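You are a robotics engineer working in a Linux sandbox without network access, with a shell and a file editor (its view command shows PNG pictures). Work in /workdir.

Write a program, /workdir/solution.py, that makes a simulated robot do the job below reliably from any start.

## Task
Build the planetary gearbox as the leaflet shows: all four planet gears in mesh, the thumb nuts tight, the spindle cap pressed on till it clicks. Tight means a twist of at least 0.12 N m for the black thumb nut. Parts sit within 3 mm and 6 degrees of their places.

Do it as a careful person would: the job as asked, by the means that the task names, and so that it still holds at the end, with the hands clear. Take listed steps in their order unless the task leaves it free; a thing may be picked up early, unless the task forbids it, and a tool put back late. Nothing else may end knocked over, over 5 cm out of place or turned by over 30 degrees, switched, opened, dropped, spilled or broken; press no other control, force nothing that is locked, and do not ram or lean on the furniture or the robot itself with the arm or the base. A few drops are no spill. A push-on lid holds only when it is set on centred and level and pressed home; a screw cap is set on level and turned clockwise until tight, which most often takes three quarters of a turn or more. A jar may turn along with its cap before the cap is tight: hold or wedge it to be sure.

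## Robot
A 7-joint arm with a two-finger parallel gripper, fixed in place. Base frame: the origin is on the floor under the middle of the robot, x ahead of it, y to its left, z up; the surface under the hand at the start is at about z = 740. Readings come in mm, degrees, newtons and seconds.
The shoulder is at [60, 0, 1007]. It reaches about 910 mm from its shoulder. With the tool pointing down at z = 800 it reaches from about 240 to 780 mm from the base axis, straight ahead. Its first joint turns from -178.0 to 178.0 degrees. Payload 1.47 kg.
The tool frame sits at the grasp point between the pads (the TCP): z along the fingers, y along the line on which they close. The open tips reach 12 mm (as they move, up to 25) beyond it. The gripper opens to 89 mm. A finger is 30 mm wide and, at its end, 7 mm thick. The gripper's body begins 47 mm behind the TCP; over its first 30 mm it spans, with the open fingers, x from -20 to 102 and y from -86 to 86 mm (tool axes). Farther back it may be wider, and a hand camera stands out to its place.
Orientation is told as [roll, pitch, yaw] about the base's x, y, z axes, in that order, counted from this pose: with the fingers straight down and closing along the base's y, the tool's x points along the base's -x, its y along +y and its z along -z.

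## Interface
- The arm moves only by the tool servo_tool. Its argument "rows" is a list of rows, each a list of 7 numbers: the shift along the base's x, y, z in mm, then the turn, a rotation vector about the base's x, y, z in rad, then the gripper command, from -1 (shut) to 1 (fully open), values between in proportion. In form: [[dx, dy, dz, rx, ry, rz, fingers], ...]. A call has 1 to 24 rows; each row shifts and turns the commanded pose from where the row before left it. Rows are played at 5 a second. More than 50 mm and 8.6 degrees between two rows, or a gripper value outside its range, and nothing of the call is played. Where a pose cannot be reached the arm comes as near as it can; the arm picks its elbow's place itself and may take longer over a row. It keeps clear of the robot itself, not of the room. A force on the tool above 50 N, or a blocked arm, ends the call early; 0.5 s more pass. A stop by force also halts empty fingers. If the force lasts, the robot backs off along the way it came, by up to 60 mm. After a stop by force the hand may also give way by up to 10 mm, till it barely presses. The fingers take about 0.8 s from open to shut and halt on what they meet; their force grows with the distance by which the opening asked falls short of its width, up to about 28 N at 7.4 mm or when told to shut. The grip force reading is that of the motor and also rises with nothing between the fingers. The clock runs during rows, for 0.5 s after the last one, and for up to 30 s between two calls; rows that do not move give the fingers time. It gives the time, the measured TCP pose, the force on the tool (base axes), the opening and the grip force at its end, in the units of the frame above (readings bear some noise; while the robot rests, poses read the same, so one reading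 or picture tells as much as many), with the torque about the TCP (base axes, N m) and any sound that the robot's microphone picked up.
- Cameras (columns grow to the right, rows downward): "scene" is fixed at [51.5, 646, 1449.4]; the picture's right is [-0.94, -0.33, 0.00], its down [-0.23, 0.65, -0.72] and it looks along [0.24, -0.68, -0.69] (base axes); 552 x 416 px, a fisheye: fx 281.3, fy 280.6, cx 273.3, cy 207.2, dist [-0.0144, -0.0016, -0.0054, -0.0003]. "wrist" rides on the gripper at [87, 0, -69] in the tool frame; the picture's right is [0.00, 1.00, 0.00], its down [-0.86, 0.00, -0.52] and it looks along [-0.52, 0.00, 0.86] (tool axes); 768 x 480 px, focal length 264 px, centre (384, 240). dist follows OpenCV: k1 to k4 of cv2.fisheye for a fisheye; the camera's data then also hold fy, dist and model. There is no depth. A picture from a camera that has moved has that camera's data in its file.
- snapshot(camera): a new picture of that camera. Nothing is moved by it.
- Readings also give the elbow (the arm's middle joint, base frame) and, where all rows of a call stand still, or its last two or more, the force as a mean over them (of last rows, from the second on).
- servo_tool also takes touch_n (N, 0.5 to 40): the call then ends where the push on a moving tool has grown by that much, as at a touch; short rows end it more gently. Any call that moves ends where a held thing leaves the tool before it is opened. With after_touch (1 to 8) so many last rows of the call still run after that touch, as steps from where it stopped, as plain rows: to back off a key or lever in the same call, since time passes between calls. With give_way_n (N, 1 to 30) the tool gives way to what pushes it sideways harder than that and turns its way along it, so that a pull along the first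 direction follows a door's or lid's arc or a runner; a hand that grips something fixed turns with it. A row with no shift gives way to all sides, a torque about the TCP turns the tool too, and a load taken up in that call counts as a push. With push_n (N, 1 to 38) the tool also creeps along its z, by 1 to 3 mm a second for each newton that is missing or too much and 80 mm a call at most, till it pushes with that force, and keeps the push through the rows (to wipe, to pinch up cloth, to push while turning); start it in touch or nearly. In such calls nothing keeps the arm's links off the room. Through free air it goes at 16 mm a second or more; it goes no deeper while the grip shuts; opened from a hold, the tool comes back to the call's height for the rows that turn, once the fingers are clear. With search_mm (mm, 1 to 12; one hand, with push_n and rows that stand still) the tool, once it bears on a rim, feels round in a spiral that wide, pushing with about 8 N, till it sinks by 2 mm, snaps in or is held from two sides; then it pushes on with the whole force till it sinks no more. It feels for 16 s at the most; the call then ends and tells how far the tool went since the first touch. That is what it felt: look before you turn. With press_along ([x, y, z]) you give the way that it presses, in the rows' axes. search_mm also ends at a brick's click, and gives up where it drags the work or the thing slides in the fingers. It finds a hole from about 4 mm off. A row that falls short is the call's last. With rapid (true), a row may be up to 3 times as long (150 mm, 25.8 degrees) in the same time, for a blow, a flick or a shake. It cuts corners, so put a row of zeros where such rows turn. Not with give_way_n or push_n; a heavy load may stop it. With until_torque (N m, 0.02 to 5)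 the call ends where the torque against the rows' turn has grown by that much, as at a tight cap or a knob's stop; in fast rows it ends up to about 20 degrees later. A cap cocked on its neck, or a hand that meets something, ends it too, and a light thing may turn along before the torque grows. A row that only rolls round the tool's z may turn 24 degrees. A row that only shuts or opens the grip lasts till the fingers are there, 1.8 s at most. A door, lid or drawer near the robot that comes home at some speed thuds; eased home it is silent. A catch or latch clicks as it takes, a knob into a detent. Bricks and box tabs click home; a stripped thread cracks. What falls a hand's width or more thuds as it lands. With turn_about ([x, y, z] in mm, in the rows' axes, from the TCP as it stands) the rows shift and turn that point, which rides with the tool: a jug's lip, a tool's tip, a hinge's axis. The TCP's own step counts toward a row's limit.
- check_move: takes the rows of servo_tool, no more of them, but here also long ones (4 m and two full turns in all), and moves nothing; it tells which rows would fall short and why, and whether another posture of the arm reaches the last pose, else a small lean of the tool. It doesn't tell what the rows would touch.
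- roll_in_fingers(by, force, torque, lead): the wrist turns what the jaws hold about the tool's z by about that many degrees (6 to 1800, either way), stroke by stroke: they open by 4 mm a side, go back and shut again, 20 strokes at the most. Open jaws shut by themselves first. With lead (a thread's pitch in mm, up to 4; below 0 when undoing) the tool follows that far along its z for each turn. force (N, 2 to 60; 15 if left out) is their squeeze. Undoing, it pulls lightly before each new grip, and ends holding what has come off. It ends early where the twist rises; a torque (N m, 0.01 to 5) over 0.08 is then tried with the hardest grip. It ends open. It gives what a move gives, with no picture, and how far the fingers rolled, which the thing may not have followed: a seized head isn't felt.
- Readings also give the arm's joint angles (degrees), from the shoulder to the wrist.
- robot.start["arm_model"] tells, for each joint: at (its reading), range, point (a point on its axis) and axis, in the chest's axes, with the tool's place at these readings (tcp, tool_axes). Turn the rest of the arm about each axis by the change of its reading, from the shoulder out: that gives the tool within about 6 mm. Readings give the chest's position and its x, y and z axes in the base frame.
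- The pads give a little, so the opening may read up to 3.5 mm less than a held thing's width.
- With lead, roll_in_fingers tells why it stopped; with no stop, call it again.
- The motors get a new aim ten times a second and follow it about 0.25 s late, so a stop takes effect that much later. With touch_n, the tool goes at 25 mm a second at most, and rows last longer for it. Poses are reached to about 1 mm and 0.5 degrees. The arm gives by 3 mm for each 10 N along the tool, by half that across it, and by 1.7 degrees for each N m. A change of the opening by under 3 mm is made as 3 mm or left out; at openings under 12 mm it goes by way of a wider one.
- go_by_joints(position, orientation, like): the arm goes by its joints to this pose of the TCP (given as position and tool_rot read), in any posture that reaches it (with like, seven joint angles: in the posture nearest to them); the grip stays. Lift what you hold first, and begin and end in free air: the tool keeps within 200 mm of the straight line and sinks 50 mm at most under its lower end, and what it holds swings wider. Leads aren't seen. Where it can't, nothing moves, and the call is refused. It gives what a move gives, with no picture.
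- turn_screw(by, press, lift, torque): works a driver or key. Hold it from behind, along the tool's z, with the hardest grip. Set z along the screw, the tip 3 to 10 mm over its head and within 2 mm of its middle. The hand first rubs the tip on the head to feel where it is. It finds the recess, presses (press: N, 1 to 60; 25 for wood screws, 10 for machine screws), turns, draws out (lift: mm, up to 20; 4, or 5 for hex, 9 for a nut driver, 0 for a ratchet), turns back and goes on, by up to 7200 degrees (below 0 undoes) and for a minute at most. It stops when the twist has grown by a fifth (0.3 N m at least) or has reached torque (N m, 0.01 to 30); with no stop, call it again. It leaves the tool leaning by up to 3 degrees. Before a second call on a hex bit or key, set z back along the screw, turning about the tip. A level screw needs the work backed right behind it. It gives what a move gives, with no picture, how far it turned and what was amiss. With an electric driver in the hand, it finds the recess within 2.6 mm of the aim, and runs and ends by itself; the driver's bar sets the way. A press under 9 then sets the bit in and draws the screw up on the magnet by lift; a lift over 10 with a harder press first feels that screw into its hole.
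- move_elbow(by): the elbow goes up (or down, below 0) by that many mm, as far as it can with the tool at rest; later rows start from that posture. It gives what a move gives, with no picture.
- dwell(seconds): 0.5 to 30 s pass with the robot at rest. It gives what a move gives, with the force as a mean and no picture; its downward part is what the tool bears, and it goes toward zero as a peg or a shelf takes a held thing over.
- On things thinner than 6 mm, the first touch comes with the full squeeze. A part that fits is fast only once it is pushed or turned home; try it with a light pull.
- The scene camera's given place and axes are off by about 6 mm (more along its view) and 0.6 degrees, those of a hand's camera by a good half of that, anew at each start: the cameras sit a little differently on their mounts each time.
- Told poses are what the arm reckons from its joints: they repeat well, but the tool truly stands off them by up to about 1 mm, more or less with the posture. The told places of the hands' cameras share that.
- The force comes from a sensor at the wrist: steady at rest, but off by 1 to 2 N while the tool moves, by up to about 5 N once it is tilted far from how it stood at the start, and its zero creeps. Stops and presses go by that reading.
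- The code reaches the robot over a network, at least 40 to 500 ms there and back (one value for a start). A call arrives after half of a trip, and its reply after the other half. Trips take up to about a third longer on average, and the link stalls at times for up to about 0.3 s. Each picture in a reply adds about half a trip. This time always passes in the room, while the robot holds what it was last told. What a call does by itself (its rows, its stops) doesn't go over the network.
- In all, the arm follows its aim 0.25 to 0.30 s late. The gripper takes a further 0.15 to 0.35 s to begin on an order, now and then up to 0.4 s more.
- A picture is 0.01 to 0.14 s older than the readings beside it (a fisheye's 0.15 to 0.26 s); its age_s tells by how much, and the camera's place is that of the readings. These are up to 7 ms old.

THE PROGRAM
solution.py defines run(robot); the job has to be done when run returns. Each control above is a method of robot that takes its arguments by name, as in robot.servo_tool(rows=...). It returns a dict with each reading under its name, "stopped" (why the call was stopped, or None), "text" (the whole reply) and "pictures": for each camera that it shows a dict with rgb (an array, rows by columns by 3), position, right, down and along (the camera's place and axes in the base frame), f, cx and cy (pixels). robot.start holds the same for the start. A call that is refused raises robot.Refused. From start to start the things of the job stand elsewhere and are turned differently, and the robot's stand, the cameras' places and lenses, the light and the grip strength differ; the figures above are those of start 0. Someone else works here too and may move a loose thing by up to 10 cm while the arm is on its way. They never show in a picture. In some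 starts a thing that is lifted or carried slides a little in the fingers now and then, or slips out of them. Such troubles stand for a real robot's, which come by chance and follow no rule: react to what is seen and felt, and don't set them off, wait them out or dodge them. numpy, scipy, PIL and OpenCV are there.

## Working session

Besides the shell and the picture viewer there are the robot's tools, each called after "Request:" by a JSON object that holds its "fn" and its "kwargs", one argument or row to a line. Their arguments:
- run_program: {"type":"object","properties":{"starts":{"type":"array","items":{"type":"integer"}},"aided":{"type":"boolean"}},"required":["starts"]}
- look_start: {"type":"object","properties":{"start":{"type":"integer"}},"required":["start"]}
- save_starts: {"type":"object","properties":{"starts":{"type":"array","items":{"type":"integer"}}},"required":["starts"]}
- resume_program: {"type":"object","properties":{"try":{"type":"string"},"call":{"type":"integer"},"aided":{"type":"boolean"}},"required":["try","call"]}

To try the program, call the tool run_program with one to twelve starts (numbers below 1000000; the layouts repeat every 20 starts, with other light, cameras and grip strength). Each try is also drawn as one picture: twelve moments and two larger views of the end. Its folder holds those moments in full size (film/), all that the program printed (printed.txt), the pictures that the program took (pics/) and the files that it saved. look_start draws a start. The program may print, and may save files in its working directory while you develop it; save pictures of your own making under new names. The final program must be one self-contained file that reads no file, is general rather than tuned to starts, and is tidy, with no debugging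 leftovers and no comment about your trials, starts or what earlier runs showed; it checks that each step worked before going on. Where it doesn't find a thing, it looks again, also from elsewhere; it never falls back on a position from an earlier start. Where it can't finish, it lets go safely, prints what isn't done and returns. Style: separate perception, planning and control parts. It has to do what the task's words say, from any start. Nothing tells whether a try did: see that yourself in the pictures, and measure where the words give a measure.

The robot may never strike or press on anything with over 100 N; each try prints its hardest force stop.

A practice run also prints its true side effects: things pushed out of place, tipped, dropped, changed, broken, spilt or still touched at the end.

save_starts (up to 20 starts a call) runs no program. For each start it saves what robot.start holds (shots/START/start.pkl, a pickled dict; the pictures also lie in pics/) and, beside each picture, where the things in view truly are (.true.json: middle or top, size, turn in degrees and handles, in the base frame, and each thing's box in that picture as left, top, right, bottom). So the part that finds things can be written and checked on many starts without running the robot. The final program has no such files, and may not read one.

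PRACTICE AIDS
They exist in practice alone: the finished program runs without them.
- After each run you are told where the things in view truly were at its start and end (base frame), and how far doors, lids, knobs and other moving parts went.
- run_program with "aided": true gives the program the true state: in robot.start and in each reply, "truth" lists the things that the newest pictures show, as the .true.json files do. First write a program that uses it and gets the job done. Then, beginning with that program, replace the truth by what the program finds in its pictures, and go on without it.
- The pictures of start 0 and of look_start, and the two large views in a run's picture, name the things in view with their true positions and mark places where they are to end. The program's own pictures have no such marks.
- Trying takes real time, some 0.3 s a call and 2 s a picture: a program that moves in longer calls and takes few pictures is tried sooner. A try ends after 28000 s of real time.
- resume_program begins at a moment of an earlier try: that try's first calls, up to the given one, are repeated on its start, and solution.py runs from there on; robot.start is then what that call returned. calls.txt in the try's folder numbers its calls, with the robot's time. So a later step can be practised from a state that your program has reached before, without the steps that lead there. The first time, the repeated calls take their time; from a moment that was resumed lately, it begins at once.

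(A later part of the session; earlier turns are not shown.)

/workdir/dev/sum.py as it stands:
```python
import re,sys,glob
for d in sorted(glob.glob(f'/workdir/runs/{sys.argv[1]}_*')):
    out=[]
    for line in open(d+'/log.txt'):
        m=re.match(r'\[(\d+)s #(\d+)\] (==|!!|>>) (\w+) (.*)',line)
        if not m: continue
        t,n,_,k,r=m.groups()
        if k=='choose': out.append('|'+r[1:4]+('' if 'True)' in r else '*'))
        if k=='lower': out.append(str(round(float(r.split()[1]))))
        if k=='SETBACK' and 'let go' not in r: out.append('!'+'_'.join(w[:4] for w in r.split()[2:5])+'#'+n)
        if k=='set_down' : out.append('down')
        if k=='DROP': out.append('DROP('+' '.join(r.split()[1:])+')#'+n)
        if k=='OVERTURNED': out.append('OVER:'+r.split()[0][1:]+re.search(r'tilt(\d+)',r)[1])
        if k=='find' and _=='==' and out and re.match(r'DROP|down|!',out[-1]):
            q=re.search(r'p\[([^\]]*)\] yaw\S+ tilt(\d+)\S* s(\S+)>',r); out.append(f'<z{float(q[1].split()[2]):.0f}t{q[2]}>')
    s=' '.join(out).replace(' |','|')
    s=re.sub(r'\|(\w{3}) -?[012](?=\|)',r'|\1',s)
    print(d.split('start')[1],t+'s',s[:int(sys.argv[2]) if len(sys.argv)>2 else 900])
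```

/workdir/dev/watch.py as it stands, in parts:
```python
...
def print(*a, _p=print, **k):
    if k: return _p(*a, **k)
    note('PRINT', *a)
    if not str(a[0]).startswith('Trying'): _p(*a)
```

Request:
{"fn": "run_program", "kwargs": {
  "starts": [132,133,134,135,136,137,138,139,140,141,142,143],
  "aided": false
}}

```text
start 132: the program ran to its end; ended at 897 s after 478 calls; force stops 0; side effects: none; picture: runs/025_start132/film.png
truly, at the start (base frame, mm): gearbox base middle [456.0, 15.0, 778.0], turned -116.0 degrees; thrust bearing middle [358.0, 167.0, 759.0], turned -87.0 degrees; planet carrier middle [493.0, 168.0, 761.0], turned 23.0 degrees; ring gear middle [443.0, 341.0, 768.0], turned -78.0 degrees; sun gear middle [344.0, 382.0, 770.0], turned -87.0 degrees; planet gear middle [546.0, 360.0, 757.0], turned 92.0 degrees; planet gear middle [337.0, 225.0, 760.0], turned -64.0 degrees; planet gear middle [340.0, -131.0, 760.0], turned -87.0 degrees; planet gear middle [358.0, -206.0, 760.0], turned 171.0 degrees; top bracket middle [479.0, -276.0, 753.0], turned -87.0 degrees; gearbox crank middle [475.0, -158.0, 765.0], turned 92.0 degrees; black thumb nut middle [307.0, -192.0, 751.0], turned -55.0 degrees; black thumb nut middle [403.0, -183.0, 756.0], turned -87.0 degrees; black thumb nut middle [347.0, -256.0, 756.0], turned -87.0 degrees; spindle cap middle [391.0, -301.0, 756.0], turned -141.0 degrees; gear board middle [433.0, 266.0, 750.0], turned -87.0 degrees
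truly, at the end (base frame, mm): gearbox base middle [456.0, 15.0, 778.0], turned -117.0 degrees; planet carrier middle [457.0, 15.0, 769.0], turned -26.0 degrees; ring gear middle [464.0, 11.0, 769.0], turned -116.0 degrees; planet gear middle [446.0, -6.0, 774.0], turned 109.0 degrees; planet gear middle [467.0, 36.0, 774.0], turned -43.0 degrees; planet gear middle [478.0, 5.0, 774.0], turned -100.0 degrees; planet gear middle [435.0, 25.0, 774.0], turned 167.0 degrees; top bracket middle [456.0, 28.0, 793.0], turned 4.0 degrees; gearbox crank middle [451.0, 3.0, 813.0], turned -116.0 degrees; black thumb nut middle [411.0, -15.0, 803.0], turned -109.0 degrees; black thumb nut middle [505.0, -9.0, 803.0], turned -131.0 degrees; black thumb nut middle [453.0, 69.0, 803.0], turned -105.0 degrees; spindle cap middle [456.0, 15.0, 813.0], turned -45.0 degrees; gearbox leaflet middle [704.0, 104.0, 873.0], turned -98.0 degrees; cover board middle [427.0, -224.0, 744.0], turned -87.0 degrees; gear board middle [433.0, 266.0, 750.0], turned -87.0 degrees
The gearbox is built.

start 133: the program ran to its end; ended at 893 s after 493 calls; force stops 0; side effects: none; picture: runs/025_start133/film.png
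truly, at the start (base frame, mm): gearbox base middle [503.0, 229.0, 778.0], turned -34.0 degrees; thrust bearing middle [291.0, 252.0, 759.0], turned -47.0 degrees; planet carrier middle [362.0, 289.0, 761.0], turned 178.0 degrees; ring gear middle [304.0, 534.0, 766.0], turned -21.0 degrees; sun gear middle [248.0, 301.0, 770.0], turned -47.0 degrees; planet gear middle [203.0, 346.0, 760.0], turned -47.0 degrees; planet gear middle [561.0, -21.0, 760.0], turned -131.0 degrees; planet gear middle [725.0, -124.0, 756.0], turned 87.0 degrees; top bracket middle [735.0, 12.0, 753.0], turned -41.0 degrees; gearbox crank middle [631.0, 40.0, 765.0], turned -142.0 degrees; black thumb nut middle [556.0, 65.0, 756.0], turned -123.0 degrees; black thumb nut middle [588.0, 156.0, 747.0], turned -12.0 degrees; black thumb nut middle [669.0, -58.0, 756.0], turned 17.0 degrees; spindle cap middle [676.0, -110.0, 756.0], turned -41.0 degrees; cover board middle [661.0, 11.0, 744.0], turned -41.0 degrees; gearbox leaflet middle [685.0, 358.0, 873.0], turned -49.0 degrees
truly, at the end (base frame, mm): gearbox base middle [504.0, 229.0, 778.0], turned -34.0 degrees; planet carrier middle [504.0, 229.0, 769.0], turned 146.0 degrees; ring gear middle [509.0, 236.0, 769.0], turned -34.0 degrees; planet gear middle [490.0, 209.0, 774.0], turned 71.0 degrees; planet gear middle [484.0, 242.0, 774.0], turned -140.0 degrees; planet gear middle [517.0, 248.0, 774.0], turned -80.0 degrees; planet gear middle [524.0, 215.0, 774.0], turned 101.0 degrees; top bracket middle [511.0, 240.0, 793.0], turned -34.0 degrees; gearbox crank middle [514.0, 221.0, 813.0], turned -36.0 degrees; black thumb nut middle [450.0, 232.0, 803.0], turned -174.0 degrees; black thumb nut middle [534.0, 273.0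, 803.0], turned -26.0 degrees; black thumb nut middle [527.0, 180.0, 803.0], turned 48.0 degrees; spindle cap middle [504.0, 229.0, 813.0], turned -50.0 degrees; gearbox leaflet middle [685.0, 358.0, 873.0], turned -49.0 degrees; gear board middle [284.0, 376.0, 750.0], turned -47.0 degrees; cover board middle [661.0, 11.0, 744.0], turned -41.0 degrees
The gearbox is built.

start 134: the program ran to its end; ended at 910 s after 518 calls; force stops 0; side effects: none; picture: runs/025_start134/film.png
truly, at the start (base frame, mm): gearbox base middle [400.0, 273.0, 778.0], turned -35.0 degrees; thrust bearing middle [209.0, 329.0, 759.0], turned -48.0 degrees; planet carrier middle [279.0, 370.0, 761.0], turned 7.0 degrees; ring gear middle [227.0, 574.0, 768.0], turned -44.0 degrees; sun gear middle [134.0, 390.0, 770.0], turned -73.0 degrees; planet gear middle [115.0, 510.0, 760.0], turned 2.0 degrees; planet gear middle [99.0, 423.0, 760.0], turned 59.0 degrees; planet gear middle [432.0, 76.0, 756.0], turned -110.0 degrees; planet gear middle [488.0, 43.0, 760.0], turned 179.0 degrees; top bracket middle [653.0, 95.0, 753.0], turned -45.0 degrees; gearbox crank middle [571.0, 200.0, 765.0], turned -45.0 degrees; black thumb nut middle [501.0, 209.0, 749.0], turned 142.0 degrees; black thumb nut middle [523.0, 84.0, 756.0], turned -21.0 degrees; black thumb nut middle [599.0, 23.0, 756.0], turned 101.0 degrees; spindle cap middle [585.0, -23.0, 756.0], turned -45.0 degrees; gear board middle [205.0, 453.0, 750.0], turned -48.0 degrees
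truly, at the end (base frame, mm): gearbox base middle [400.0, 273.0, 778.0], turned -35.0 degrees; planet carrier middle [401.0, 273.0, 769.0], turned -36.0 degrees; ring gear middle [404.0, 266.0, 769.0], turned -155.0 degrees; planet gear middle [386.0, 254.0, 774.0], turned -48.0 degrees; planet gear middle [381.0, 287.0, 774.0], turned -80.0 degrees; planet gear middle [420.0, 259.0, 774.0], turned -170.0 degrees; planet gear middle [415.0, 293.0, 774.0], turned -139.0 degrees; top bracket middle [408.0, 284.0, 793.0], turned -35.0 degrees; gearbox crank middle [411.0, 266.0, 813.0], turned -36.0 degrees; black thumb nut middle [423.0, 224.0, 803.0], turned 76.0 degrees; black thumb nut middle [432.0, 317.0, 803.0], turned -55.0 degrees; black thumb nut middle [347.0, 278.0, 803.0], turned 72.0 degrees; spindle cap middle [400.0, 273.0, 813.0], turned -64.0 degrees; gearbox leaflet middle [587.0, 467.0, 873.0], turned -37.0 degrees; cover board middle [580.0, 99.0, 744.0], turned -45.0 degrees; gear board middle [205.0, 453.0, 750.0], turned -48.0 degrees
The gearbox is built.

start 135: the program ran to its end; ended at 1040 s after 573 calls; force stops 0; side effects: none; picture: runs/025_start135/film.png
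truly, at the start (base frame, mm): gearbox base middle [369.0, 257.0, 778.0], turned -2.0 degrees; thrust bearing middle [235.0, 337.0, 759.0], turned -44.0 degrees; planet carrier middle [279.0, 446.0, 761.0], turned 166.0 degrees; ring gear middle [123.0, 547.0, 768.0], turned 53.0 degrees; sun gear middle [71.0, 378.0, 752.0], turned -24.0 degrees; planet gear middle [176.0, 333.0, 756.0], turned 136.0 degrees; planet gear middle [232.0, 508.0, 760.0], turned -112.0 degrees; planet gear middle [434.0, 74.0, 756.0], turned 62.0 degrees; planet gear middle [568.0, -61.0, 756.0], turned -132.0 degrees; top bracket middle [653.0, 95.0, 753.0], turned -45.0 degrees; gearbox crank middle [585.0, 201.0, 765.0], turned 141.0 degrees; black thumb nut middle [650.0, -18.0, 751.0], turned 40.0 degrees; black thumb nut middle [535.0, 113.0, 756.0], turned -45.0 degrees; black thumb nut middle [542.0, 43.0, 756.0], turned -27.0 degrees; spindle cap middle [585.0, -23.0, 756.0], turned -45.0 degrees; gear board middle [223.0, 460.0, 750.0], turned -44.0 degrees
truly, at the end (base frame, mm): gearbox base middle [369.0, 258.0, 778.0], turned -3.0 degrees; planet carrier middle [369.0, 258.0, 769.0], turned 177.0 degrees; ring gear middle [369.0, 266.0, 769.0], turned -3.0 degrees; planet gear middle [367.0, 234.0, 774.0], turned 164.0 degrees; planet gear middle [370.0, 282.0, 774.0], turned -108.0 degrees; planet gear middle [345.0, 259.0, 774.0], turned 43.0 degrees; planet gear middle [393.0, 257.0, 774.0], turned -138.0 degrees; top bracket middle [369.0, 272.0, 793.0], turned -3.0 degrees; gearbox crank middle [381.0, 258.0, 813.0], turned -4.0 degrees; black thumb nut middle [414.0, 228.0, 803.0], turned 29.0 degrees; black thumb nut middle [371.0, 312.0, 803.0], turned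 -85.0 degrees; black thumb nut middle [320.0, 233.0, 803.0], turned -59.0 degrees; spindle cap middle [369.0, 258.0, 813.0], turned -30.0 degrees; gearbox leaflet middle [623.0, 408.0, 873.0], turned -44.0 degrees; gear board middle [223.0, 460.0, 750.0], turned -44.0 degrees; cover board middle [580.0, 99.0, 744.0], turned -45.0 degrees
The gearbox is built.

start 136: the program ran to its end; ended at 904 s after 526 calls; force stops 0; side effects: none; picture: runs/025_start136/film.png
truly, at the start (base frame, mm): gearbox base middle [523.0, 373.0, 778.0], turned 130.0 degrees; thrust bearing middle [311.0, 395.0, 759.0], turned -46.0 degrees; planet carrier middle [368.0, 481.0, 761.0], turned 147.0 degrees; ring gear middle [321.0, 677.0, 765.0], turned -42.0 degrees; sun gear middle [268.0, 443.0, 770.0], turned -46.0 degrees; planet gear middle [132.0, 548.0, 751.0], turned 114.0 degrees; planet gear middle [264.0, 595.0, 760.0], turned 20.0 degrees; planet gear middle [533.0, 136.0, 760.0], turned 62.0 degrees; planet gear middle [634.0, 139.0, 760.0], turned 155.0 degrees; top bracket middle [724.0, 165.0, 753.0], turned -45.0 degrees; gearbox crank middle [651.0, 225.0, 765.0], turned 62.0 degrees; black thumb nut middle [655.0, 34.0, 756.0], turned -18.0 degrees; black thumb nut middle [607.0, 297.0, 756.0], turned 4.0 degrees; black thumb nut middle [612.0, 92.0, 756.0], turned -45.0 degrees; spindle cap middle [692.0, 80.0, 756.0], turned 61.0 degrees; gear board middle [303.0, 519.0, 750.0], turned -46.0 degrees
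truly, at the end (base frame, mm): gearbox base middle [523.0, 373.0, 778.0], turned 130.0 degrees; planet carrier middle [523.0, 373.0, 769.0], turned 129.0 degrees; ring gear middle [531.0, 370.0, 769.0], turned -110.0 degrees; planet gear middle [538.0, 355.0, 774.0], turned -6.0 degrees; planet gear middle [505.0, 358.0, 774.0], turned -6.0 degrees; planet gear middle [508.0, 392.0, 774.0], turned -96.0 degrees; top bracket middle [521.0, 387.0, 793.0], turned 10.0 degrees; gearbox crank middle [515.0, 383.0, 813.0], turned 130.0 degrees; black thumb nut middle [482.0, 339.0, 803.0], turned -69.0 degrees; black thumb nut middle [574.0, 354.0, 803.0], turned -80.0 degrees; gear board middle [303.0, 519.0, 750.0], turned -46.0 degrees; cover board middle [651.0, 170.0, 744.0], turned -45.0 degrees; gearbox leaflet middle [651.0, 534.0, 873.0], turned -50.0 degrees
truly, parts that move: brown mailer front wall turns from 90 (shut) to 0 (open) degrees: 0 at the start, 0 to 0 on the way, 0 at the end
The gearbox is built.

start 137: the program ran to its end; ended at 951 s after 482 calls; force stops 0; side effects: none; picture: runs/025_start137/film.png
truly, at the start (base frame, mm): gearbox base middle [398.0, 252.0, 778.0], turned -43.0 degrees; thrust bearing middle [237.0, 329.0, 759.0], turned -45.0 degrees; planet carrier middle [361.0, 385.0, 758.0], turned -46.0 degrees; ring gear middle [241.0, 587.0, 768.0], turned -8.0 degrees; sun gear middle [192.0, 376.0, 770.0], turned -45.0 degrees; planet gear middle [57.0, 474.0, 757.0], turned 90.0 degrees; planet gear middle [146.0, 419.0, 760.0], turned -45.0 degrees; planet gear middle [516.0, 218.0, 757.0], turned -130.0 degrees; planet gear middle [465.0, 106.0, 760.0], turned 110.0 degrees; top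 bracket middle [660.0, 95.0, 753.0], turned -42.0 degrees; gearbox crank middle [609.0, 203.0, 765.0], turned -151.0 degrees; black thumb nut middle [502.0, 150.0, 756.0], turned -42.0 degrees; black thumb nut middle [568.0, 69.0, 756.0], turned 104.0 degrees; black thumb nut middle [541.0, 20.0, 756.0], turned 34.0 degrees; spindle cap middle [617.0, 1.0, 756.0], turned 108.0 degrees; cover board middle [587.0, 95.0, 744.0], turned -42.0 degrees
truly, at the end (base frame, mm): gearbox base middle [399.0, 252.0, 778.0], turned -44.0 degrees; planet carrier middle [399.0, 252.0, 769.0], turned -134.0 degrees; ring gear middle [405.0, 258.0, 769.0], turned -44.0 degrees; planet gear middle [382.0, 235.0, 774.0], turned 62.0 degrees; planet gear middle [416.0, 269.0, 774.0], turned -88.0 degrees; planet gear middle [382.0, 268.0, 774.0], turned -179.0 degrees; planet gear middle [416.0, 235.0, 774.0], turned 63.0 degrees; top bracket middle [409.0, 262.0, 793.0], turned -44.0 degrees; gearbox crank middle [409.0, 243.0, 813.0], turned -44.0 degrees; black thumb nut middle [436.0, 291.0, 803.0], turned -88.0 degrees; black thumb nut middle [346.0, 265.0, 803.0], turned 76.0 degrees; black thumb nut middle [414.0, 200.0, 803.0], turned -16.0 degrees; spindle cap middle [399.0, 252.0, 813.0], turned 77.0 degrees; gearbox leaflet middle [642.0, 418.0, 873.0], turned -43.0 degrees; cover board middle [587.0, 95.0, 744.0], turned -42.0 degrees; gear board middle [226.0, 453.0, 750.0], turned -45.0 degrees
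The gearbox is built.

start 138: the program ran to its end; ended at 789 s after 459 calls; force stops 0; side effects: none; picture: runs/025_start138/film.png
truly, at the start (base frame, mm): gearbox base middle [493.0, 295.0, 778.0], turned -5.0 degrees; thrust bearing middle [303.0, 327.0, 759.0], turned -47.0 degrees; planet carrier middle [337.0, 467.0, 761.0], turned -65.0 degrees; ring gear middle [263.0, 571.0, 768.0], turned 101.0 degrees; sun gear middle [273.0, 369.0, 770.0], turned 36.0 degrees; planet gear middle [126.0, 476.0, 757.0], turned 98.0 degrees; planet gear middle [215.0, 420.0, 760.0], turned -47.0 degrees; planet gear middle [514.0, 111.0, 760.0], turned 161.0 degrees; planet gear middle [549.0, 46.0, 760.0], turned 77.0 degrees; top bracket middle [724.0, 95.0, 753.0], turned -45.0 degrees; gearbox crank middle [654.0, 207.0, 765.0], turned 118.0 degrees; black thumb nut middle [588.0, 178.0, 756.0], turned 23.0 degrees; black thumb nut middle [584.0, 85.0, 756.0], turned 97.0 degrees; black thumb nut middle [612.0, 21.0, 756.0], turned -45.0 degrees; spindle cap middle [665.0, 11.0, 756.0], turned -45.0 degrees; cover board middle [651.0, 99.0, 744.0], turned -45.0 degrees
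truly, at the end (base frame, mm): gearbox base middle [494.0, 294.0, 778.0], turned -5.0 degrees; planet carrier middle [494.0, 294.0, 769.0], turned -94.0 degrees; ring gear middle [487.0, 290.0, 769.0], turned 116.0 degrees; planet gear middle [492.0, 270.0, 774.0], turned 101.0 degrees; planet gear middle [470.0, 296.0, 774.0], turned -109.0 degrees; planet gear middle [518.0, 292.0, 774.0], turned 131.0 degrees; planet gear middle [496.0, 318.0, 774.0], turned 161.0 degrees; top bracket middle [495.0, 307.0, 793.0], turned -4.0 degrees; gearbox crank middle [507.0, 293.0, 813.0], turned -5.0 degrees; black thumb nut middle [498.0, 348.0, 803.0], turned -34.0 degrees; black thumb nut middle [445.0, 271.0, 803.0], turned 63.0 degrees; black thumb nut middle [538.0, 263.0, 803.0], turned -102.0 degrees; spindle cap middle [494.0, 294.0, 815.0], turned -34.0 degrees; gear board middle [296.0, 451.0, 750.0], turned -47.0 degrees; gearbox leaflet middle [586.0, 540.0, 873.0], turned -45.0 degrees; cover board middle [651.0, 99.0, 744.0], turned -45.0 degrees
The gearbox is built.

start 139: the program ran to its end; ended at 920 s after 492 calls; force stops 0; side effects: none; picture: runs/025_start139/film.png
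truly, at the start (base frame, mm): gearbox base middle [575.0, 328.0, 778.0], turned -153.0 degrees; thrust bearing middle [368.0, 342.0, 759.0], turned -47.0 degrees; planet carrier middle [373.0, 451.0, 761.0], turned 60.0 degrees; ring gear middle [326.0, 596.0, 768.0], turned -65.0 degrees; sun gear middle [322.0, 361.0, 770.0], turned -24.0 degrees; planet gear middle [239.0, 481.0, 760.0], turned -47.0 degrees; planet gear middle [245.0, 401.0, 753.0], turned 126.0 degrees; planet gear middle [579.0, 103.0, 760.0], turned 35.0 degrees; planet gear middle [636.0, 87.0, 760.0], turned 82.0 degrees; top bracket middle [794.0, 95.0, 753.0], turned -45.0 degrees; gearbox crank middle [757.0, 200.0, 765.0], turned 173.0 degrees; black thumb nut middle [794.0, -18.0, 750.0], turned 30.0 degrees; black thumb nut middle [757.0, 24.0, 756.0], turned 142.0 degrees; black thumb nut middle [701.0, 38.0, 756.0], turned -29.0 degrees; spindle cap middle [718.0, -3.0, 756.0], turned -77.0 degrees; gear board middle [362.0, 466.0, 750.0], turned -47.0 degrees
truly, at the end (base frame, mm): gearbox base middle [575.0, 328.0, 778.0], turned -154.0 degrees; planet carrier middle [575.0, 329.0, 769.0], turned 26.0 degrees; ring gear middle [579.0, 321.0, 769.0], turned -154.0 degrees; planet gear middle [554.0, 318.0, 774.0], turned -79.0 degrees; planet gear middle [597.0, 339.0, 774.0], turned 40.0 degrees; planet gear middle [565.0, 350.0, 774.0], turned 160.0 degrees; top bracket middle [582.0, 340.0, 793.0], turned -34.0 degrees; gearbox crank middle [564.0, 322.0, 813.0], turned -153.0 degrees; black thumb nut middle [521.0, 332.0, 803.0], turned 13.0 degrees; black thumb nut middle [605.0, 373.0, 803.0], turned 103.0 degrees; black thumb nut middle [599.0, 280.0, 803.0],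 turned -76.0 degrees; spindle cap middle [575.0, 328.0, 813.0], turned -49.0 degrees; gear board middle [362.0, 466.0, 750.0], turned -47.0 degrees
The gearbox is built.

start 140: the program ran to its end; ended at 845 s after 480 calls; force stops 0; side effects: none; picture: runs/025_start140/film.png
truly, at the start (base frame, mm): gearbox base middle [432.0, 303.0, 778.0], turned -39.0 degrees; thrust bearing middle [289.0, 366.0, 759.0], turned -35.0 degrees; planet carrier middle [375.0, 450.0, 761.0], turned -89.0 degrees; ring gear middle [217.0, 611.0, 768.0], turned 39.0 degrees; sun gear middle [237.0, 405.0, 770.0], turned -35.0 degrees; planet gear middle [121.0, 485.0, 760.0], turned -35.0 degrees; planet gear middle [179.0, 416.0, 760.0], turned -92.0 degrees; planet gear middle [476.0, 123.0, 756.0], turned -62.0 degrees; planet gear middle [583.0, 270.0, 756.0], turned -78.0 degrees; top bracket middle [708.0, 125.0, 753.0], turned -48.0 degrees; gearbox crank middle [623.0, 220.0, 765.0], turned -168.0 degrees; black thumb nut middle [557.0, 94.0, 756.0], turned 94.0 degrees; black thumb nut middle [588.0, 136.0, 756.0], turned 27.0 degrees; black thumb nut middle [593.0, 57.0, 756.0], turned -48.0 degrees; spindle cap middle [635.0, 11.0, 756.0], turned -48.0 degrees; cover board middle [635.0, 133.0, 744.0], turned -48.0 degrees
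truly, at the end (base frame, mm): gearbox base middle [433.0, 303.0, 778.0], turned -39.0 degrees; planet carrier middle [433.0, 303.0, 769.0], turned -128.0 degrees; ring gear middle [438.0, 309.0, 769.0], turned -39.0 degrees; planet gear middle [414.0, 318.0, 774.0], turned -145.0 degrees; planet gear middle [448.0, 322.0, 774.0], turned -115.0 degrees; planet gear middle [452.0, 288.0, 774.0], turned -114.0 degrees; planet gear middle [418.0, 284.0, 774.0], turned -53.0 degrees; top bracket middle [441.0, 314.0, 793.0], turned -39.0 degrees; gearbox crank middle [444.0, 295.0, 813.0], turned -38.0 degrees; black thumb nut middle [380.0, 311.0, 803.0], turned 56.0 degrees; black thumb nut middle [467.0, 345.0, 803.0], turned -21.0 degrees; black thumb nut middle [452.0, 252.0, 803.0], turned -103.0 degrees; spindle cap middle [433.0, 303.0, 813.0], turned -69.0 degrees; gearbox leaflet middle [653.0, 477.0, 873.0], turned -42.0 degrees; gear board middle [257.0, 486.0, 750.0], turned -35.0 degrees; cover board middle [635.0, 133.0, 744.0], turned -48.0 degrees
The gearbox is built.

start 141: the program ran to its end; ended at 864 s after 471 calls; force stops 0; side effects: none; picture: runs/025_start141/film.png
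truly, at the start (base frame, mm): gearbox base middle [546.0, 335.0, 778.0], turned -137.0 degrees; thrust bearing middle [390.0, 408.0, 759.0], turned -41.0 degrees; planet carrier middle [457.0, 540.0, 761.0], turned -23.0 degrees; ring gear middle [284.0, 643.0, 767.0], turned 77.0 degrees; sun gear middle [304.0, 460.0, 770.0], turned -110.0 degrees; planet gear middle [217.0, 531.0, 760.0], turned 35.0 degrees; planet gear middle [261.0, 489.0, 760.0], turned 142.0 degrees; planet gear middle [623.0, 133.0, 760.0], turned 142.0 degrees; top bracket middle [785.0, 177.0, 753.0], turned -37.0 degrees; gearbox crank middle [689.0, 270.0, 765.0], turned -37.0 degrees; black thumb nut middle [622.0, 255.0, 756.0], turned -65.0 degrees; black thumb nut middle [577.0, 217.0, 750.0], turned 102.0 degrees; gear board middle [370.0, 530.0, 750.0], turned -41.0 degrees; cover board middle [712.0, 171.0, 744.0], turned -37.0 degrees; gearbox leaflet middle [771.0, 533.0, 873.0], turned -31.0 degrees
truly, at the end (base frame, mm): gearbox base middle [547.0, 335.0, 778.0], turned -137.0 degrees; planet carrier middle [546.0, 335.0, 769.0], turned -46.0 degrees; ring gear middle [549.0, 343.0, 769.0], turned -17.0 degrees; planet gear middle [529.0, 318.0, 774.0], turned -1.0 degrees; planet gear middle [530.0, 352.0, 774.0], turned 57.0 degrees; planet gear middle [563.0, 318.0, 774.0], turned -152.0 degrees; top bracket middle [551.0, 348.0, 793.0], turned -17.0 degrees; gearbox crank middle [538.0, 326.0, 813.0], turned -136.0 degrees; black thumb nut middle [583.0, 295.0, 803.0], turned -109.0 degrees; black thumb nut middle [494.0, 322.0, 803.0], turned 109.0 degrees; black thumb nut middle [563.0, 386.0, 803.0], turned 180.0 degrees; gear board middle [370.0, 530.0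, 750.0], turned -41.0 degrees
The gearbox is built.

start 142: the program ran to its end; ended at 963 s after 497 calls; force stops 0; side effects: none; picture: runs/025_start142/film.png
truly, at the start (base frame, mm): gearbox base middle [345.0, 288.0, 778.0], turned 93.0 degrees; thrust bearing middle [201.0, 344.0, 759.0], turned -45.0 degrees; planet carrier middle [247.0, 444.0, 761.0], turned -55.0 degrees; ring gear middle [161.0, 599.0, 768.0], turned 110.0 degrees; sun gear middle [157.0, 391.0, 770.0], turned -45.0 degrees; planet gear middle [29.0, 499.0, 756.0], turned -30.0 degrees; planet gear middle [119.0, 428.0, 760.0], turned 102.0 degrees; planet gear middle [436.0, 138.0, 760.0], turned -74.0 degrees; planet gear middle [465.0, 87.0, 760.0], turned 124.0 degrees; top bracket middle [619.0, 133.0, 753.0], turned -42.0 degrees; gearbox crank middle [551.0, 200.0, 765.0], turned -95.0 degrees; black thumb nut middle [483.0, 168.0, 756.0], turned 31.0 degrees; black thumb nut middle [525.0, 103.0, 756.0], turned 51.0 degrees; black thumb nut middle [511.0, 55.0, 756.0], turned -42.0 degrees; spindle cap middle [579.0, 17.0, 756.0], turned 178.0 degrees; gearbox leaflet middle [561.0, 521.0, 873.0], turned -51.0 degrees
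truly, at the end (base frame, mm): gearbox base middle [346.0, 287.0, 778.0], turned 93.0 degrees; planet carrier middle [346.0, 288.0, 769.0], turned -85.0 degrees; ring gear middle [338.0, 287.0, 769.0], turned 93.0 degrees; planet gear middle [348.0, 264.0, 774.0], turned -44.0 degrees; planet gear middle [322.0, 286.0, 774.0], turned 16.0 degrees; planet gear middle [370.0, 289.0, 774.0], turned -105.0 degrees; planet gear middle [345.0, 312.0, 774.0], turned -165.0 degrees; top bracket middle [352.0, 300.0, 793.0], turned -27.0 degrees; gearbox crank middle [345.0, 300.0, 813.0], turned 92.0 degrees; black thumb nut middle [375.0, 242.0, 803.0], turned 28.0 degrees; black thumb nut middle [292.0, 285.0, 803.0], turned 19.0 degrees; black thumb nut middle [371.0, 335.0, 803.0], turned -70.0 degrees; spindle cap middle [346.0, 287.0, 813.0], turned -104.0 degrees; gearbox leaflet middle [561.0, 521.0, 873.0], turned -51.0 degrees; gear board middle [191.0, 468.0, 750.0], turned -45.0 degrees; cover board middle [546.0, 134.0, 744.0], turned -42.0 degrees
The gearbox is built.

start 143: the program ran to its end; ended at 1129 s after 578 calls; force stops 0; side effects: none; picture: runs/025_start143/film.png
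truly, at the start (base frame, mm): gearbox base middle [460.0, 386.0, 778.0], turned -52.0 degrees; planet carrier middle [350.0, 476.0, 761.0], turned 168.0 degrees; ring gear middle [206.0, 687.0, 768.0], turned 57.0 degrees; sun gear middle [204.0, 523.0, 770.0], turned 82.0 degrees; planet gear middle [117.0, 551.0, 760.0], turned 67.0 degrees; planet gear middle [155.0, 496.0, 757.0], turned -118.0 degrees; planet gear middle [441.0, 212.0, 757.0], turned -137.0 degrees; planet gear middle [666.0, 63.0, 756.0], turned 85.0 degrees; top bracket middle [688.0, 201.0, 753.0], turned -45.0 degrees; gearbox crank middle [615.0, 331.0, 765.0], turned -77.0 degrees; black thumb nut middle [532.0, 309.0, 751.0], turned -139.0 degrees; black thumb nut middle [570.0, 219.0, 756.0], turned -45.0 degrees; black thumb nut middle [577.0, 127.0, 756.0], turned -45.0 degrees; spindle cap middle [612.0, 157.0, 756.0], turned 152.0 degrees; cover board middle [615.0, 205.0, 744.0], turned -45.0 degrees
truly, at the end (base frame, mm): gearbox base middle [461.0, 386.0, 778.0], turned -52.0 degrees; planet carrier middle [461.0, 386.0, 769.0], turned 129.0 degrees; ring gear middle [453.0, 390.0, 769.0], turned 68.0 degrees; planet gear middle [446.0, 405.0, 774.0], turned 84.0 degrees; planet gear middle [442.0, 372.0, 774.0], turned -127.0 degrees; planet gear middle [480.0, 401.0, 774.0], turned 115.0 degrees; top bracket middle [449.0, 391.0, 793.0], turned 68.0 degrees; gearbox crank middle [469.0, 376.0, 813.0], turned -52.0 degrees; black thumb nut middle [469.0, 333.0, 803.0], turned -161.0 degrees; black thumb nut middle [411.0, 406.0, 803.0], turned -75.0 degrees; spindle cap middle [461.0, 386.0, 813.0], turned -116.0 degrees; cover board middle [615.0, 205.0, 744.0],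 turned -45.0 degrees; gear board middle [261.0, 559.0, 750.0], turned -45.0 degrees; gearbox leaflet middle [654.0, 530.0, 873.0], turned -49.0 degrees
The gearbox is built.
```

```bash
cd /workdir; python dev/sum.py 025 200 | cut -c1-220 | head -80; grep -n "choose (cap" -A40 runs/025_start138/log.txt | tail -32 | cut -c1-330
```

```text
132 891s |bea|car|rin|sun|pla|pla|pla|pla !is_no_long#180 <z739t0>|pla|bra|nut 5|nut 6|nut* down <z749t0>|nut 6|cra 8 -1|cap 1
133 887s |bea|car|rin|sun|pla|pla|pla|pla* down <z750t0>|pla|bra 7 0|nut 5|nut 5|nut !slip_out_of#375 <z749t0>|nut 5|cra 8 -1|cap 0
134 905s |bea|car|rin|sun|pla|pla|pla|pla|bra 7 -1|nut 5|nut 5|nut 5|cra 7 -1|cap 1
135 1035s |bea|car|rin 50 0|sun* down !slip_out_of#135 <z766t103>|sun* down <z749t0>|sun|pla|pla|pla|pla|bra 7 0|nut 4|nut 5|nut* down <z749t0>|nut 6|cra 7 7 7 7 6 7 6 7 7 6 6 6 6 6 6 6 !coul_not_be#517 down <z
136 898s |bea|car|rin 37 -1|sun 25 -1|pla|pla !did_not_get#161 <z748t0>|pla|pla|pla|bra|nut 5|nut 5|nut 5|cra 7 7 7 7 7 8 8 8 7 7 7 8 7 7 -1|cap 10 2
137 945s |bea|car|rin|sun|pla|pla|pla|pla|bra|nut 5|nut 5|nut 5|cra 8 0|cap 2
138 784s |bea|car|rin|sun|pla|pla|pla|pla|bra|nut 4|nut 5|nut 5|cra 7 7 8 8 -1|cap 1
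139 914s |bea|car|rin|sun|pla|pla|pla|pla* down <z749t0>|pla|bra 6 -1|nut 5|nut 5|nut* down <z748t0>|nut 4|cra 8 0|cap 2
140 840s |bea !slip_out_of#85 <z757t0>|bea|car|rin|sun|pla !is_no_long#151 <z749t0>|pla|pla|pla|pla|bra 17 -1|nut 5|nut 6|nut 6|cra 8 -1|cap 2
141 859s |bea|car|rin 49 -1|sun|pla|pla|pla|pla* down <z749t0>|pla|bra|nut 5|nut 5|nut 5|cra|cap 1
142 956s |bea|car|rin|sun|pla|pla|pla|pla|bra|nut !did_not_get#217 <z748t0>|nut 4|nut 5|nut 5|cra 7 -2|cap 0
143 1121s |bea|car|rin|sun|pla|pla|pla 12 -1|pla|bra|nut 5|nut 5|nut* down <z748t0>|nut 5|cra 7 7 7 7 7 7 7 7 7 -2 !tipp_in_the#519 down <z749t0>|cra 7 -1|cap 1
610:[753s #437] == choose (cap) -> (<cap p[664.8   10.94 749.47] yaw-0.0 tilt0.1 s0.75>, <grip w18 c0.0 lean0 p[ 0.   0.  29.2]>, True)  cpu0.7
611-[757s #438]    servo_tool {'n': 12, 'd': [171.5, -282.2, -23.8]} -> [665.3, 10.6, 839.1] [0.2, 0.0, -179.9] F [-0.19, -0.23, -0.23] T [-0.02, -0.05, 0.01] w 26.4 0.1 q [-2, 34, 4, 92, -3, 54, 3]   
612-[757s #439]   snap 92
613-[757s #439] == seen cap [ 0.5  0.4 -0. ] [-0.   0.  -0.8] s0.69
614-[758s #440]    servo_tool {'n': 3, 'd': [0.2, 0.6, -35.2]} -> [665.4, 11.6, 803.1] [0.0, -0.4, 179.1] F [-0.2, 0.0, 0.1] T [-0.01, -0.03, 0.02] w 26.4 0.0 q [-2, 37, 4, 93, -3, 51, 4]   
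615-[760s #441]    servo_tool {'touch_n': 5, 'n': 6, 'd': [-0.0, -0.0, -25.0]} -> [665.4, 11.9, 778.6] [0.0, -0.4, 179.1] F [-0.4, 0.1, -0.3] T [-0.03, -0.05, 0.01] w 26.4 0.0 q [-2, 39, 3, 93, -3, 48, 4]   
616-[762s #442]    servo_tool {'n': 2, 'd': [0.0, 0.0, 0.0]} -> [665.3, 11.9, 778.5] [0.0, -0.4, 179.1] F [-0.44, -0.05, -0.31] T [0.02, -0.02, 0.01] w 18.0 28.0 q [-2, 39, 4, 93, -3, 48, 4]   
617-[763s #443]    servo_tool {'n': 2, 'd': [0.0, 0.0, 13.7]} -> [665.8, 11.6, 792.4] [0.0, -0.4, 179.1] F [-0.4, -0.3, -0.3] T [0.03, -0.07, 0.01] w 18.0 28.0 q [-2, 38, 4, 93, -3, 50, 4]   
618-[763s #444]   snap 93
619-[763s #444] == check_held  -> True p[ 0.1  0.3 29.3] axis[-0.1  0. ] yaw-0.0 s0.60 cpu0.0
620-[768s #445]    servo_tool {'n': 24, 'd': [-170.8, 272.4, 74.1]} -> [495.6, 283.6, 866.0] [0.1, 0.1, -167.4] F [-0.5, 0.0, -0.2] T [0.0, -0.07, 0.01] w 18.0 27.9 q [20, 17, 14, 114, -6, 50, 24]   
621-[770s #446]    servo_tool {'n': 3, 'd': [-1.5, 10.3, 0.0]} -> [494.5, 293.9, 866.4] [0.0, 0.2, -169.2] F [-0.37, 0.09, -0.2] T [-0.02, -0.07, 0.01] w 18.0 27.5 q [21, 17, 14, 113, -6, 50, 27]   
622-[770s #447]   snap 94
623-[770s #447] == check_held  -> True p[ 0.1  0.3 29.3] axis[0. 0.] yaw-0.0 s0.63 cpu0.0
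624-[770s #447] == check_built  -> True [('base', [493.8, 293.9], -4.5, 0.75), ('carrier', [494.1, 294.2], 1.9, 0.61), ('sun', [493.8, 294.3], -2.6, 0.48)] cpu0.0
625-[771s #448]    servo_tool {'n': 4, 'd': [-0.9, 0.4, -16.9]} -> [493.3, 294.5, 849.1] [0.0, 0.2, -169.2] F [-0.35, -0.05, -0.28] T [-0.01, -0.07, 0.02] w 18.0 28.0 q [21, 19, 14, 114, -6, 48, 28]   
626-[773s #449]    servo_tool {'touch_n': 6, 'n': 8, 'd': [0.0, 0.0, -18.0]} -> [494.1, 294.6, 836.6] [0.0, 0.1, -169.2] F [-0.1, -0.6, 1.0] T [-0.01, 0.0, 0.02] w 18.0 27.7 q [21, 20, 14, 114, -7, 46, 28] {'stopped in row 8': "the force on the tool changed by as much as was asked; the commanded pose now lies on the row's line, 
627-[773s #449] == lower  -> 1.29  cpu0.0
628-[775s #450]    servo_tool {'n': 2, 'd': [0.0, 0.0, 0.0]} -> [494.1, 294.6, 836.6] [0.0, 0.1, -169.2] F [-0.15, -0.06, 0.11] T [-0.02, -0.01, 0.01] w 25.2 0.1 q [21, 20, 14, 114, -7, 46, 28]   
629-[776s #451]    servo_tool {'n': 4, 'd': [-0.3, -0.7, 24.8]} -> [493.6, 294.1, 861.6] [0.0, 0.1, -169.2] F [-0.2, 0.0, -0.5] T [-0.01, -0.02, 0.01] w 25.2 0.0 q [21, 18, 14, 113, -6, 50, 28]   
630-[777s #452]    servo_tool {'n': 2, 'd': [0.0, 0.0, 0.0]} -> [493.6, 294.2, 861.6] [0.0, 0.1, -169.2] F [-0.27, -0.04, -0.36] T [0.0, -0.04, 0.02] w 0.0 21.8 q [21, 18, 14, 113, -6, 50, 28]   
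631-[780s #453]    servo_tool {'touch_n': 15, 'n': 13, 'd': [0.0, 0.0, -23.5]} -> [493.7, 294.0, 847.2] [0.1, 0.1, -169.2] F [-1.3, -0.5, 2.4] T [-0.05, 0.04, 0.01] w 0.0 22.2 q [21, 19, 14, 114, -6, 48, 28] {'heard': 'snap', 'stopped in row 13': "the force on the tool changed by as much as was asked; the commanded pose now lies
632-[782s #454]    servo_tool {'n': 3, 'd': [0.1, -0.1, 10.2]} -> [493.8, 294.2, 857.2] [0.0, 0.1, -169.2] F [-0.4, 0.0, -0.2] T [-0.02, -0.06, 0.02] w 0.0 22.2 q [21, 18, 14, 114, -6, 49, 28]   
633-[783s #455]    servo_tool {'n': 2, 'd': [0.0, 0.0, 0.0]} -> [493.8, 294.2, 857.2] [0.0, 0.1, -169.2] F [-0.27, 0.06, -0.2] T [-0.03, -0.04, 0.01] w 24.8 0.0 q [21, 18, 14, 114, -6, 49, 28]   
634-[784s #456]    servo_tool {'n': 2, 'd': [0.0, 0.0, 8.6]} -> [493.9, 294.1, 865.6] [0.0, 0.2, -169.2] F [-0.3, 0.2, -0.2] T [-0.05, -0.02, 0.01] w 24.8 0.2 q [21, 17, 14, 113, -6, 50, 27]   
635-[784s #456] == put_on    cpu0.2
636-[784s #456] PRINT The gearbox is built.
637-[786s #457]    servo_tool {'n': 6, 'd': [0.0, 0.0, 80.0]} -> [494.0, 293.8, 945.8] [0.0, 0.2, -169.3] F [-0.3, -0.1, -0.2] T [0.01, -0.04, 0.01] w 24.8 0.0 q [20, 12, 15, 107, -4, 62, 26]   
638-[788s #458]    servo_tool {'n': 5, 'd': [-77.7, -52.6, 133.9]} -> [416.1, 241.4, 1080.1] [0.0, 0.3, -169.2] F [-0.3, 0.1, -0.2] T [-0.03, -0.04, 0.0] w 24.8 0.0 q [18, -10, 14, 109, 2, 81, 21]   
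639-[789s #459]    go_by_joints {'position': [416.07, 241.22, 1080.0], 'orientation': [0.0, 0.0, -145.88], 'like': [34.11, -9.48, 0.0, 108.63, -0.0, 80.85, -0.0]} -> [415.6, 241.5, 1080.0] [0.0, 0.2, -146.0] F [-0.3, 0.1, -0.4] T [-0.03, -0.05, 0.01] w 24.8 0.1 q [32, -10, 2, 109, 0, 81, 0]   
```

View /workdir/runs/025_start138/film.png

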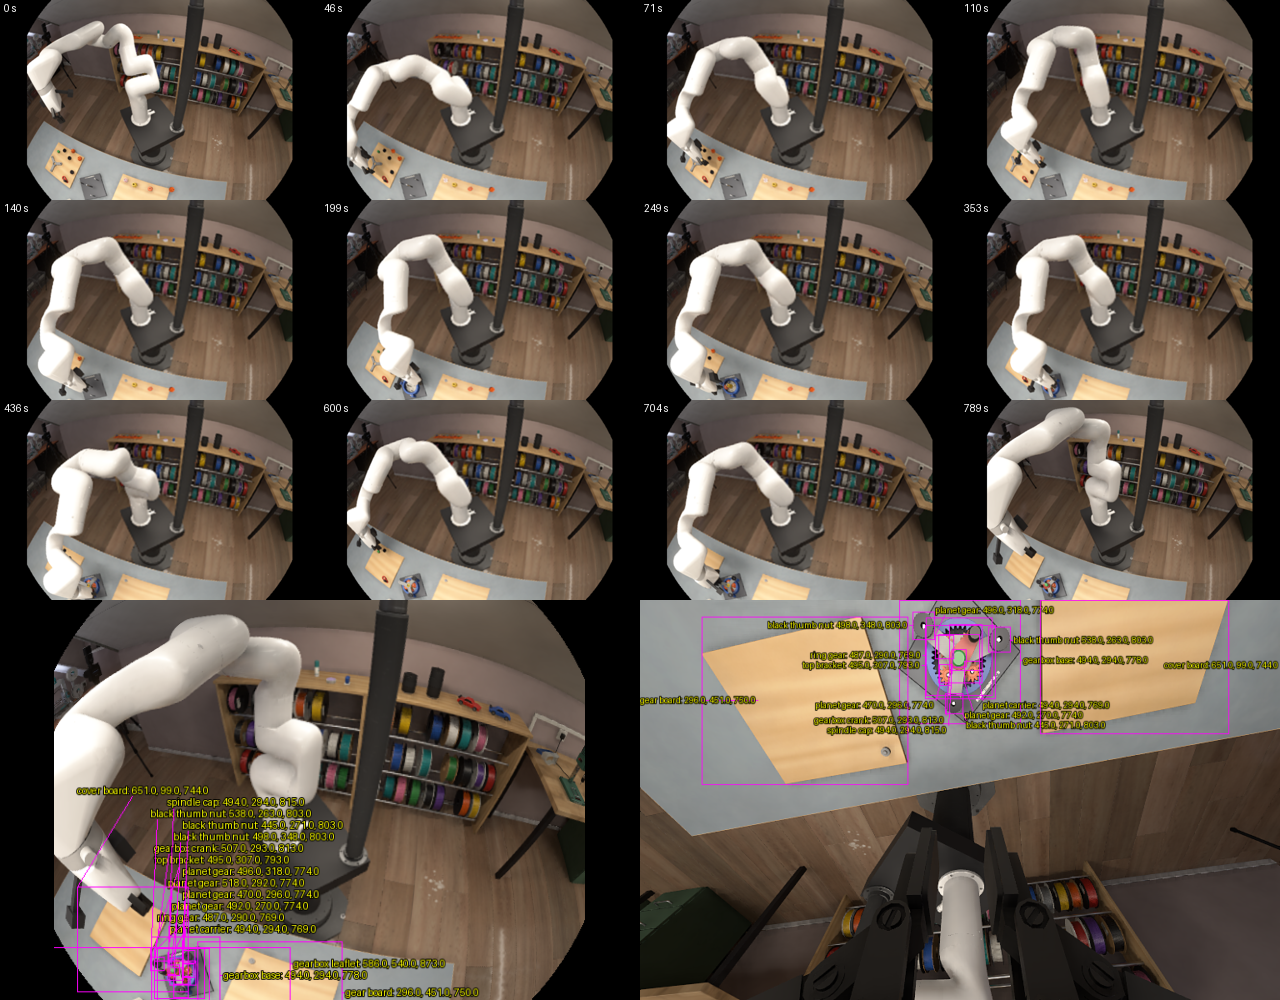

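```bash
cd /workdir && cat > tmp/t47.py <<'EOF'
import glob,re,sys
for r in sorted(sum([glob.glob(f'runs/{x}_start*') for x in sys.argv[1:]],[])):
    t=open(r+'/log.txt').read()
    if 'choose (cap' not in t: continue
    t=t[t.rindex('choose (cap'):]
    out=[]
    for l in t.splitlines():
        m=re.search(r"touch_n': (\d+).*?-> \[[^,]*, [^,]*, ([^\]]*)\].* F \[[^,]*, [^,]*, ([^\]]*)\]",l)
        if m and m[1]!='5': out.append(f"{m[1]}N z{m[2]} F{m[3]}"+(' '+re.search(r"'heard': '([^']*)'",l)[1] if 'heard' in l else ''))
        elif 'heard' in l: out.append('other '+re.search(r"'heard': '([^']*)'",l)[1])
    print(r[5:],' | '.join(out))
EOF
python tmp/t47.py 024 025; ls runs/025_start138; grep -n "#453" runs/025_start138/log.txt | cut -c200-900
```

```text
024_start120 6N z837.1 F1.9 | 15N z844.7 F13.7 snap
024_start121 6N z837.5 F0.8 | 15N z844.6 F0.6 snap
024_start122 6N z837.1 F1.0 | 15N z845.5 F1.6 snap
024_start123 6N z836.8 F0.5 | 15N z845.3 F1.6 snap
024_start124 6N z836.9 F1.0 | 15N z844.7 F1.9 snap
024_start125 6N z836.7 F0.1 | 15N z845.3 F0.8 snap
024_start126 6N z836.4 F2.1 | 15N z845.2 F2.0 snap
024_start127 6N z837.5 F1.9 | 15N z845.2 F2.3 snap
024_start128 6N z836.7 F2.2 | 15N z845.0 F2.6 snap
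024_start130 6N z836.5 F1.7 | 15N z845.5 F2.1 snap
025_start132 6N z835.9 F0.9 | 15N z845.6 F2.0 snap
025_start133 6N z833.9 F1.1 | 15N z845.8 F0.8 snap
025_start134 6N z836.4 F1.6 | 15N z845.6 F1.1 snap
025_start135 6N z836.7 F1.0 | 15N z845.1 F1.6 snap
025_start136 6N z845.5 F0.9 | 6N z836.8 F0.9 | 15N z845.3 F11.7 snap
025_start137 6N z836.9 F1.9 | 15N z845.6 F3.3 snap
025_start138 6N z836.6 F1.0 | 15N z847.2 F2.4 snap
025_start139 6N z836.8 F0.6 | 15N z845.3 F12.9 snap
025_start140 6N z837.2 F0.2 | 15N z845.8 F0.8 snap
025_start141 6N z836.1 F0.8 | 15N z845.5 F0.5 snap
025_start142 6N z835.5 F-4.9 snap | 15N z845.4 F0.9
025_start143 6N z836.0 F0.7 | 15N z845.4 F1.4 snap
calls.txt
film
film.png
log.pkl
log.txt
pics
printed.txt
solution.py
 48, 28] {'heard': 'snap', 'stopped in row 13': "the force on the tool changed by as much as was asked; the commanded pose now lies on the row's line, as far along as the tool got"} stopped in row 13: the force on the tool changed by as much as was asked; the commanded pose now lies on the r 
```

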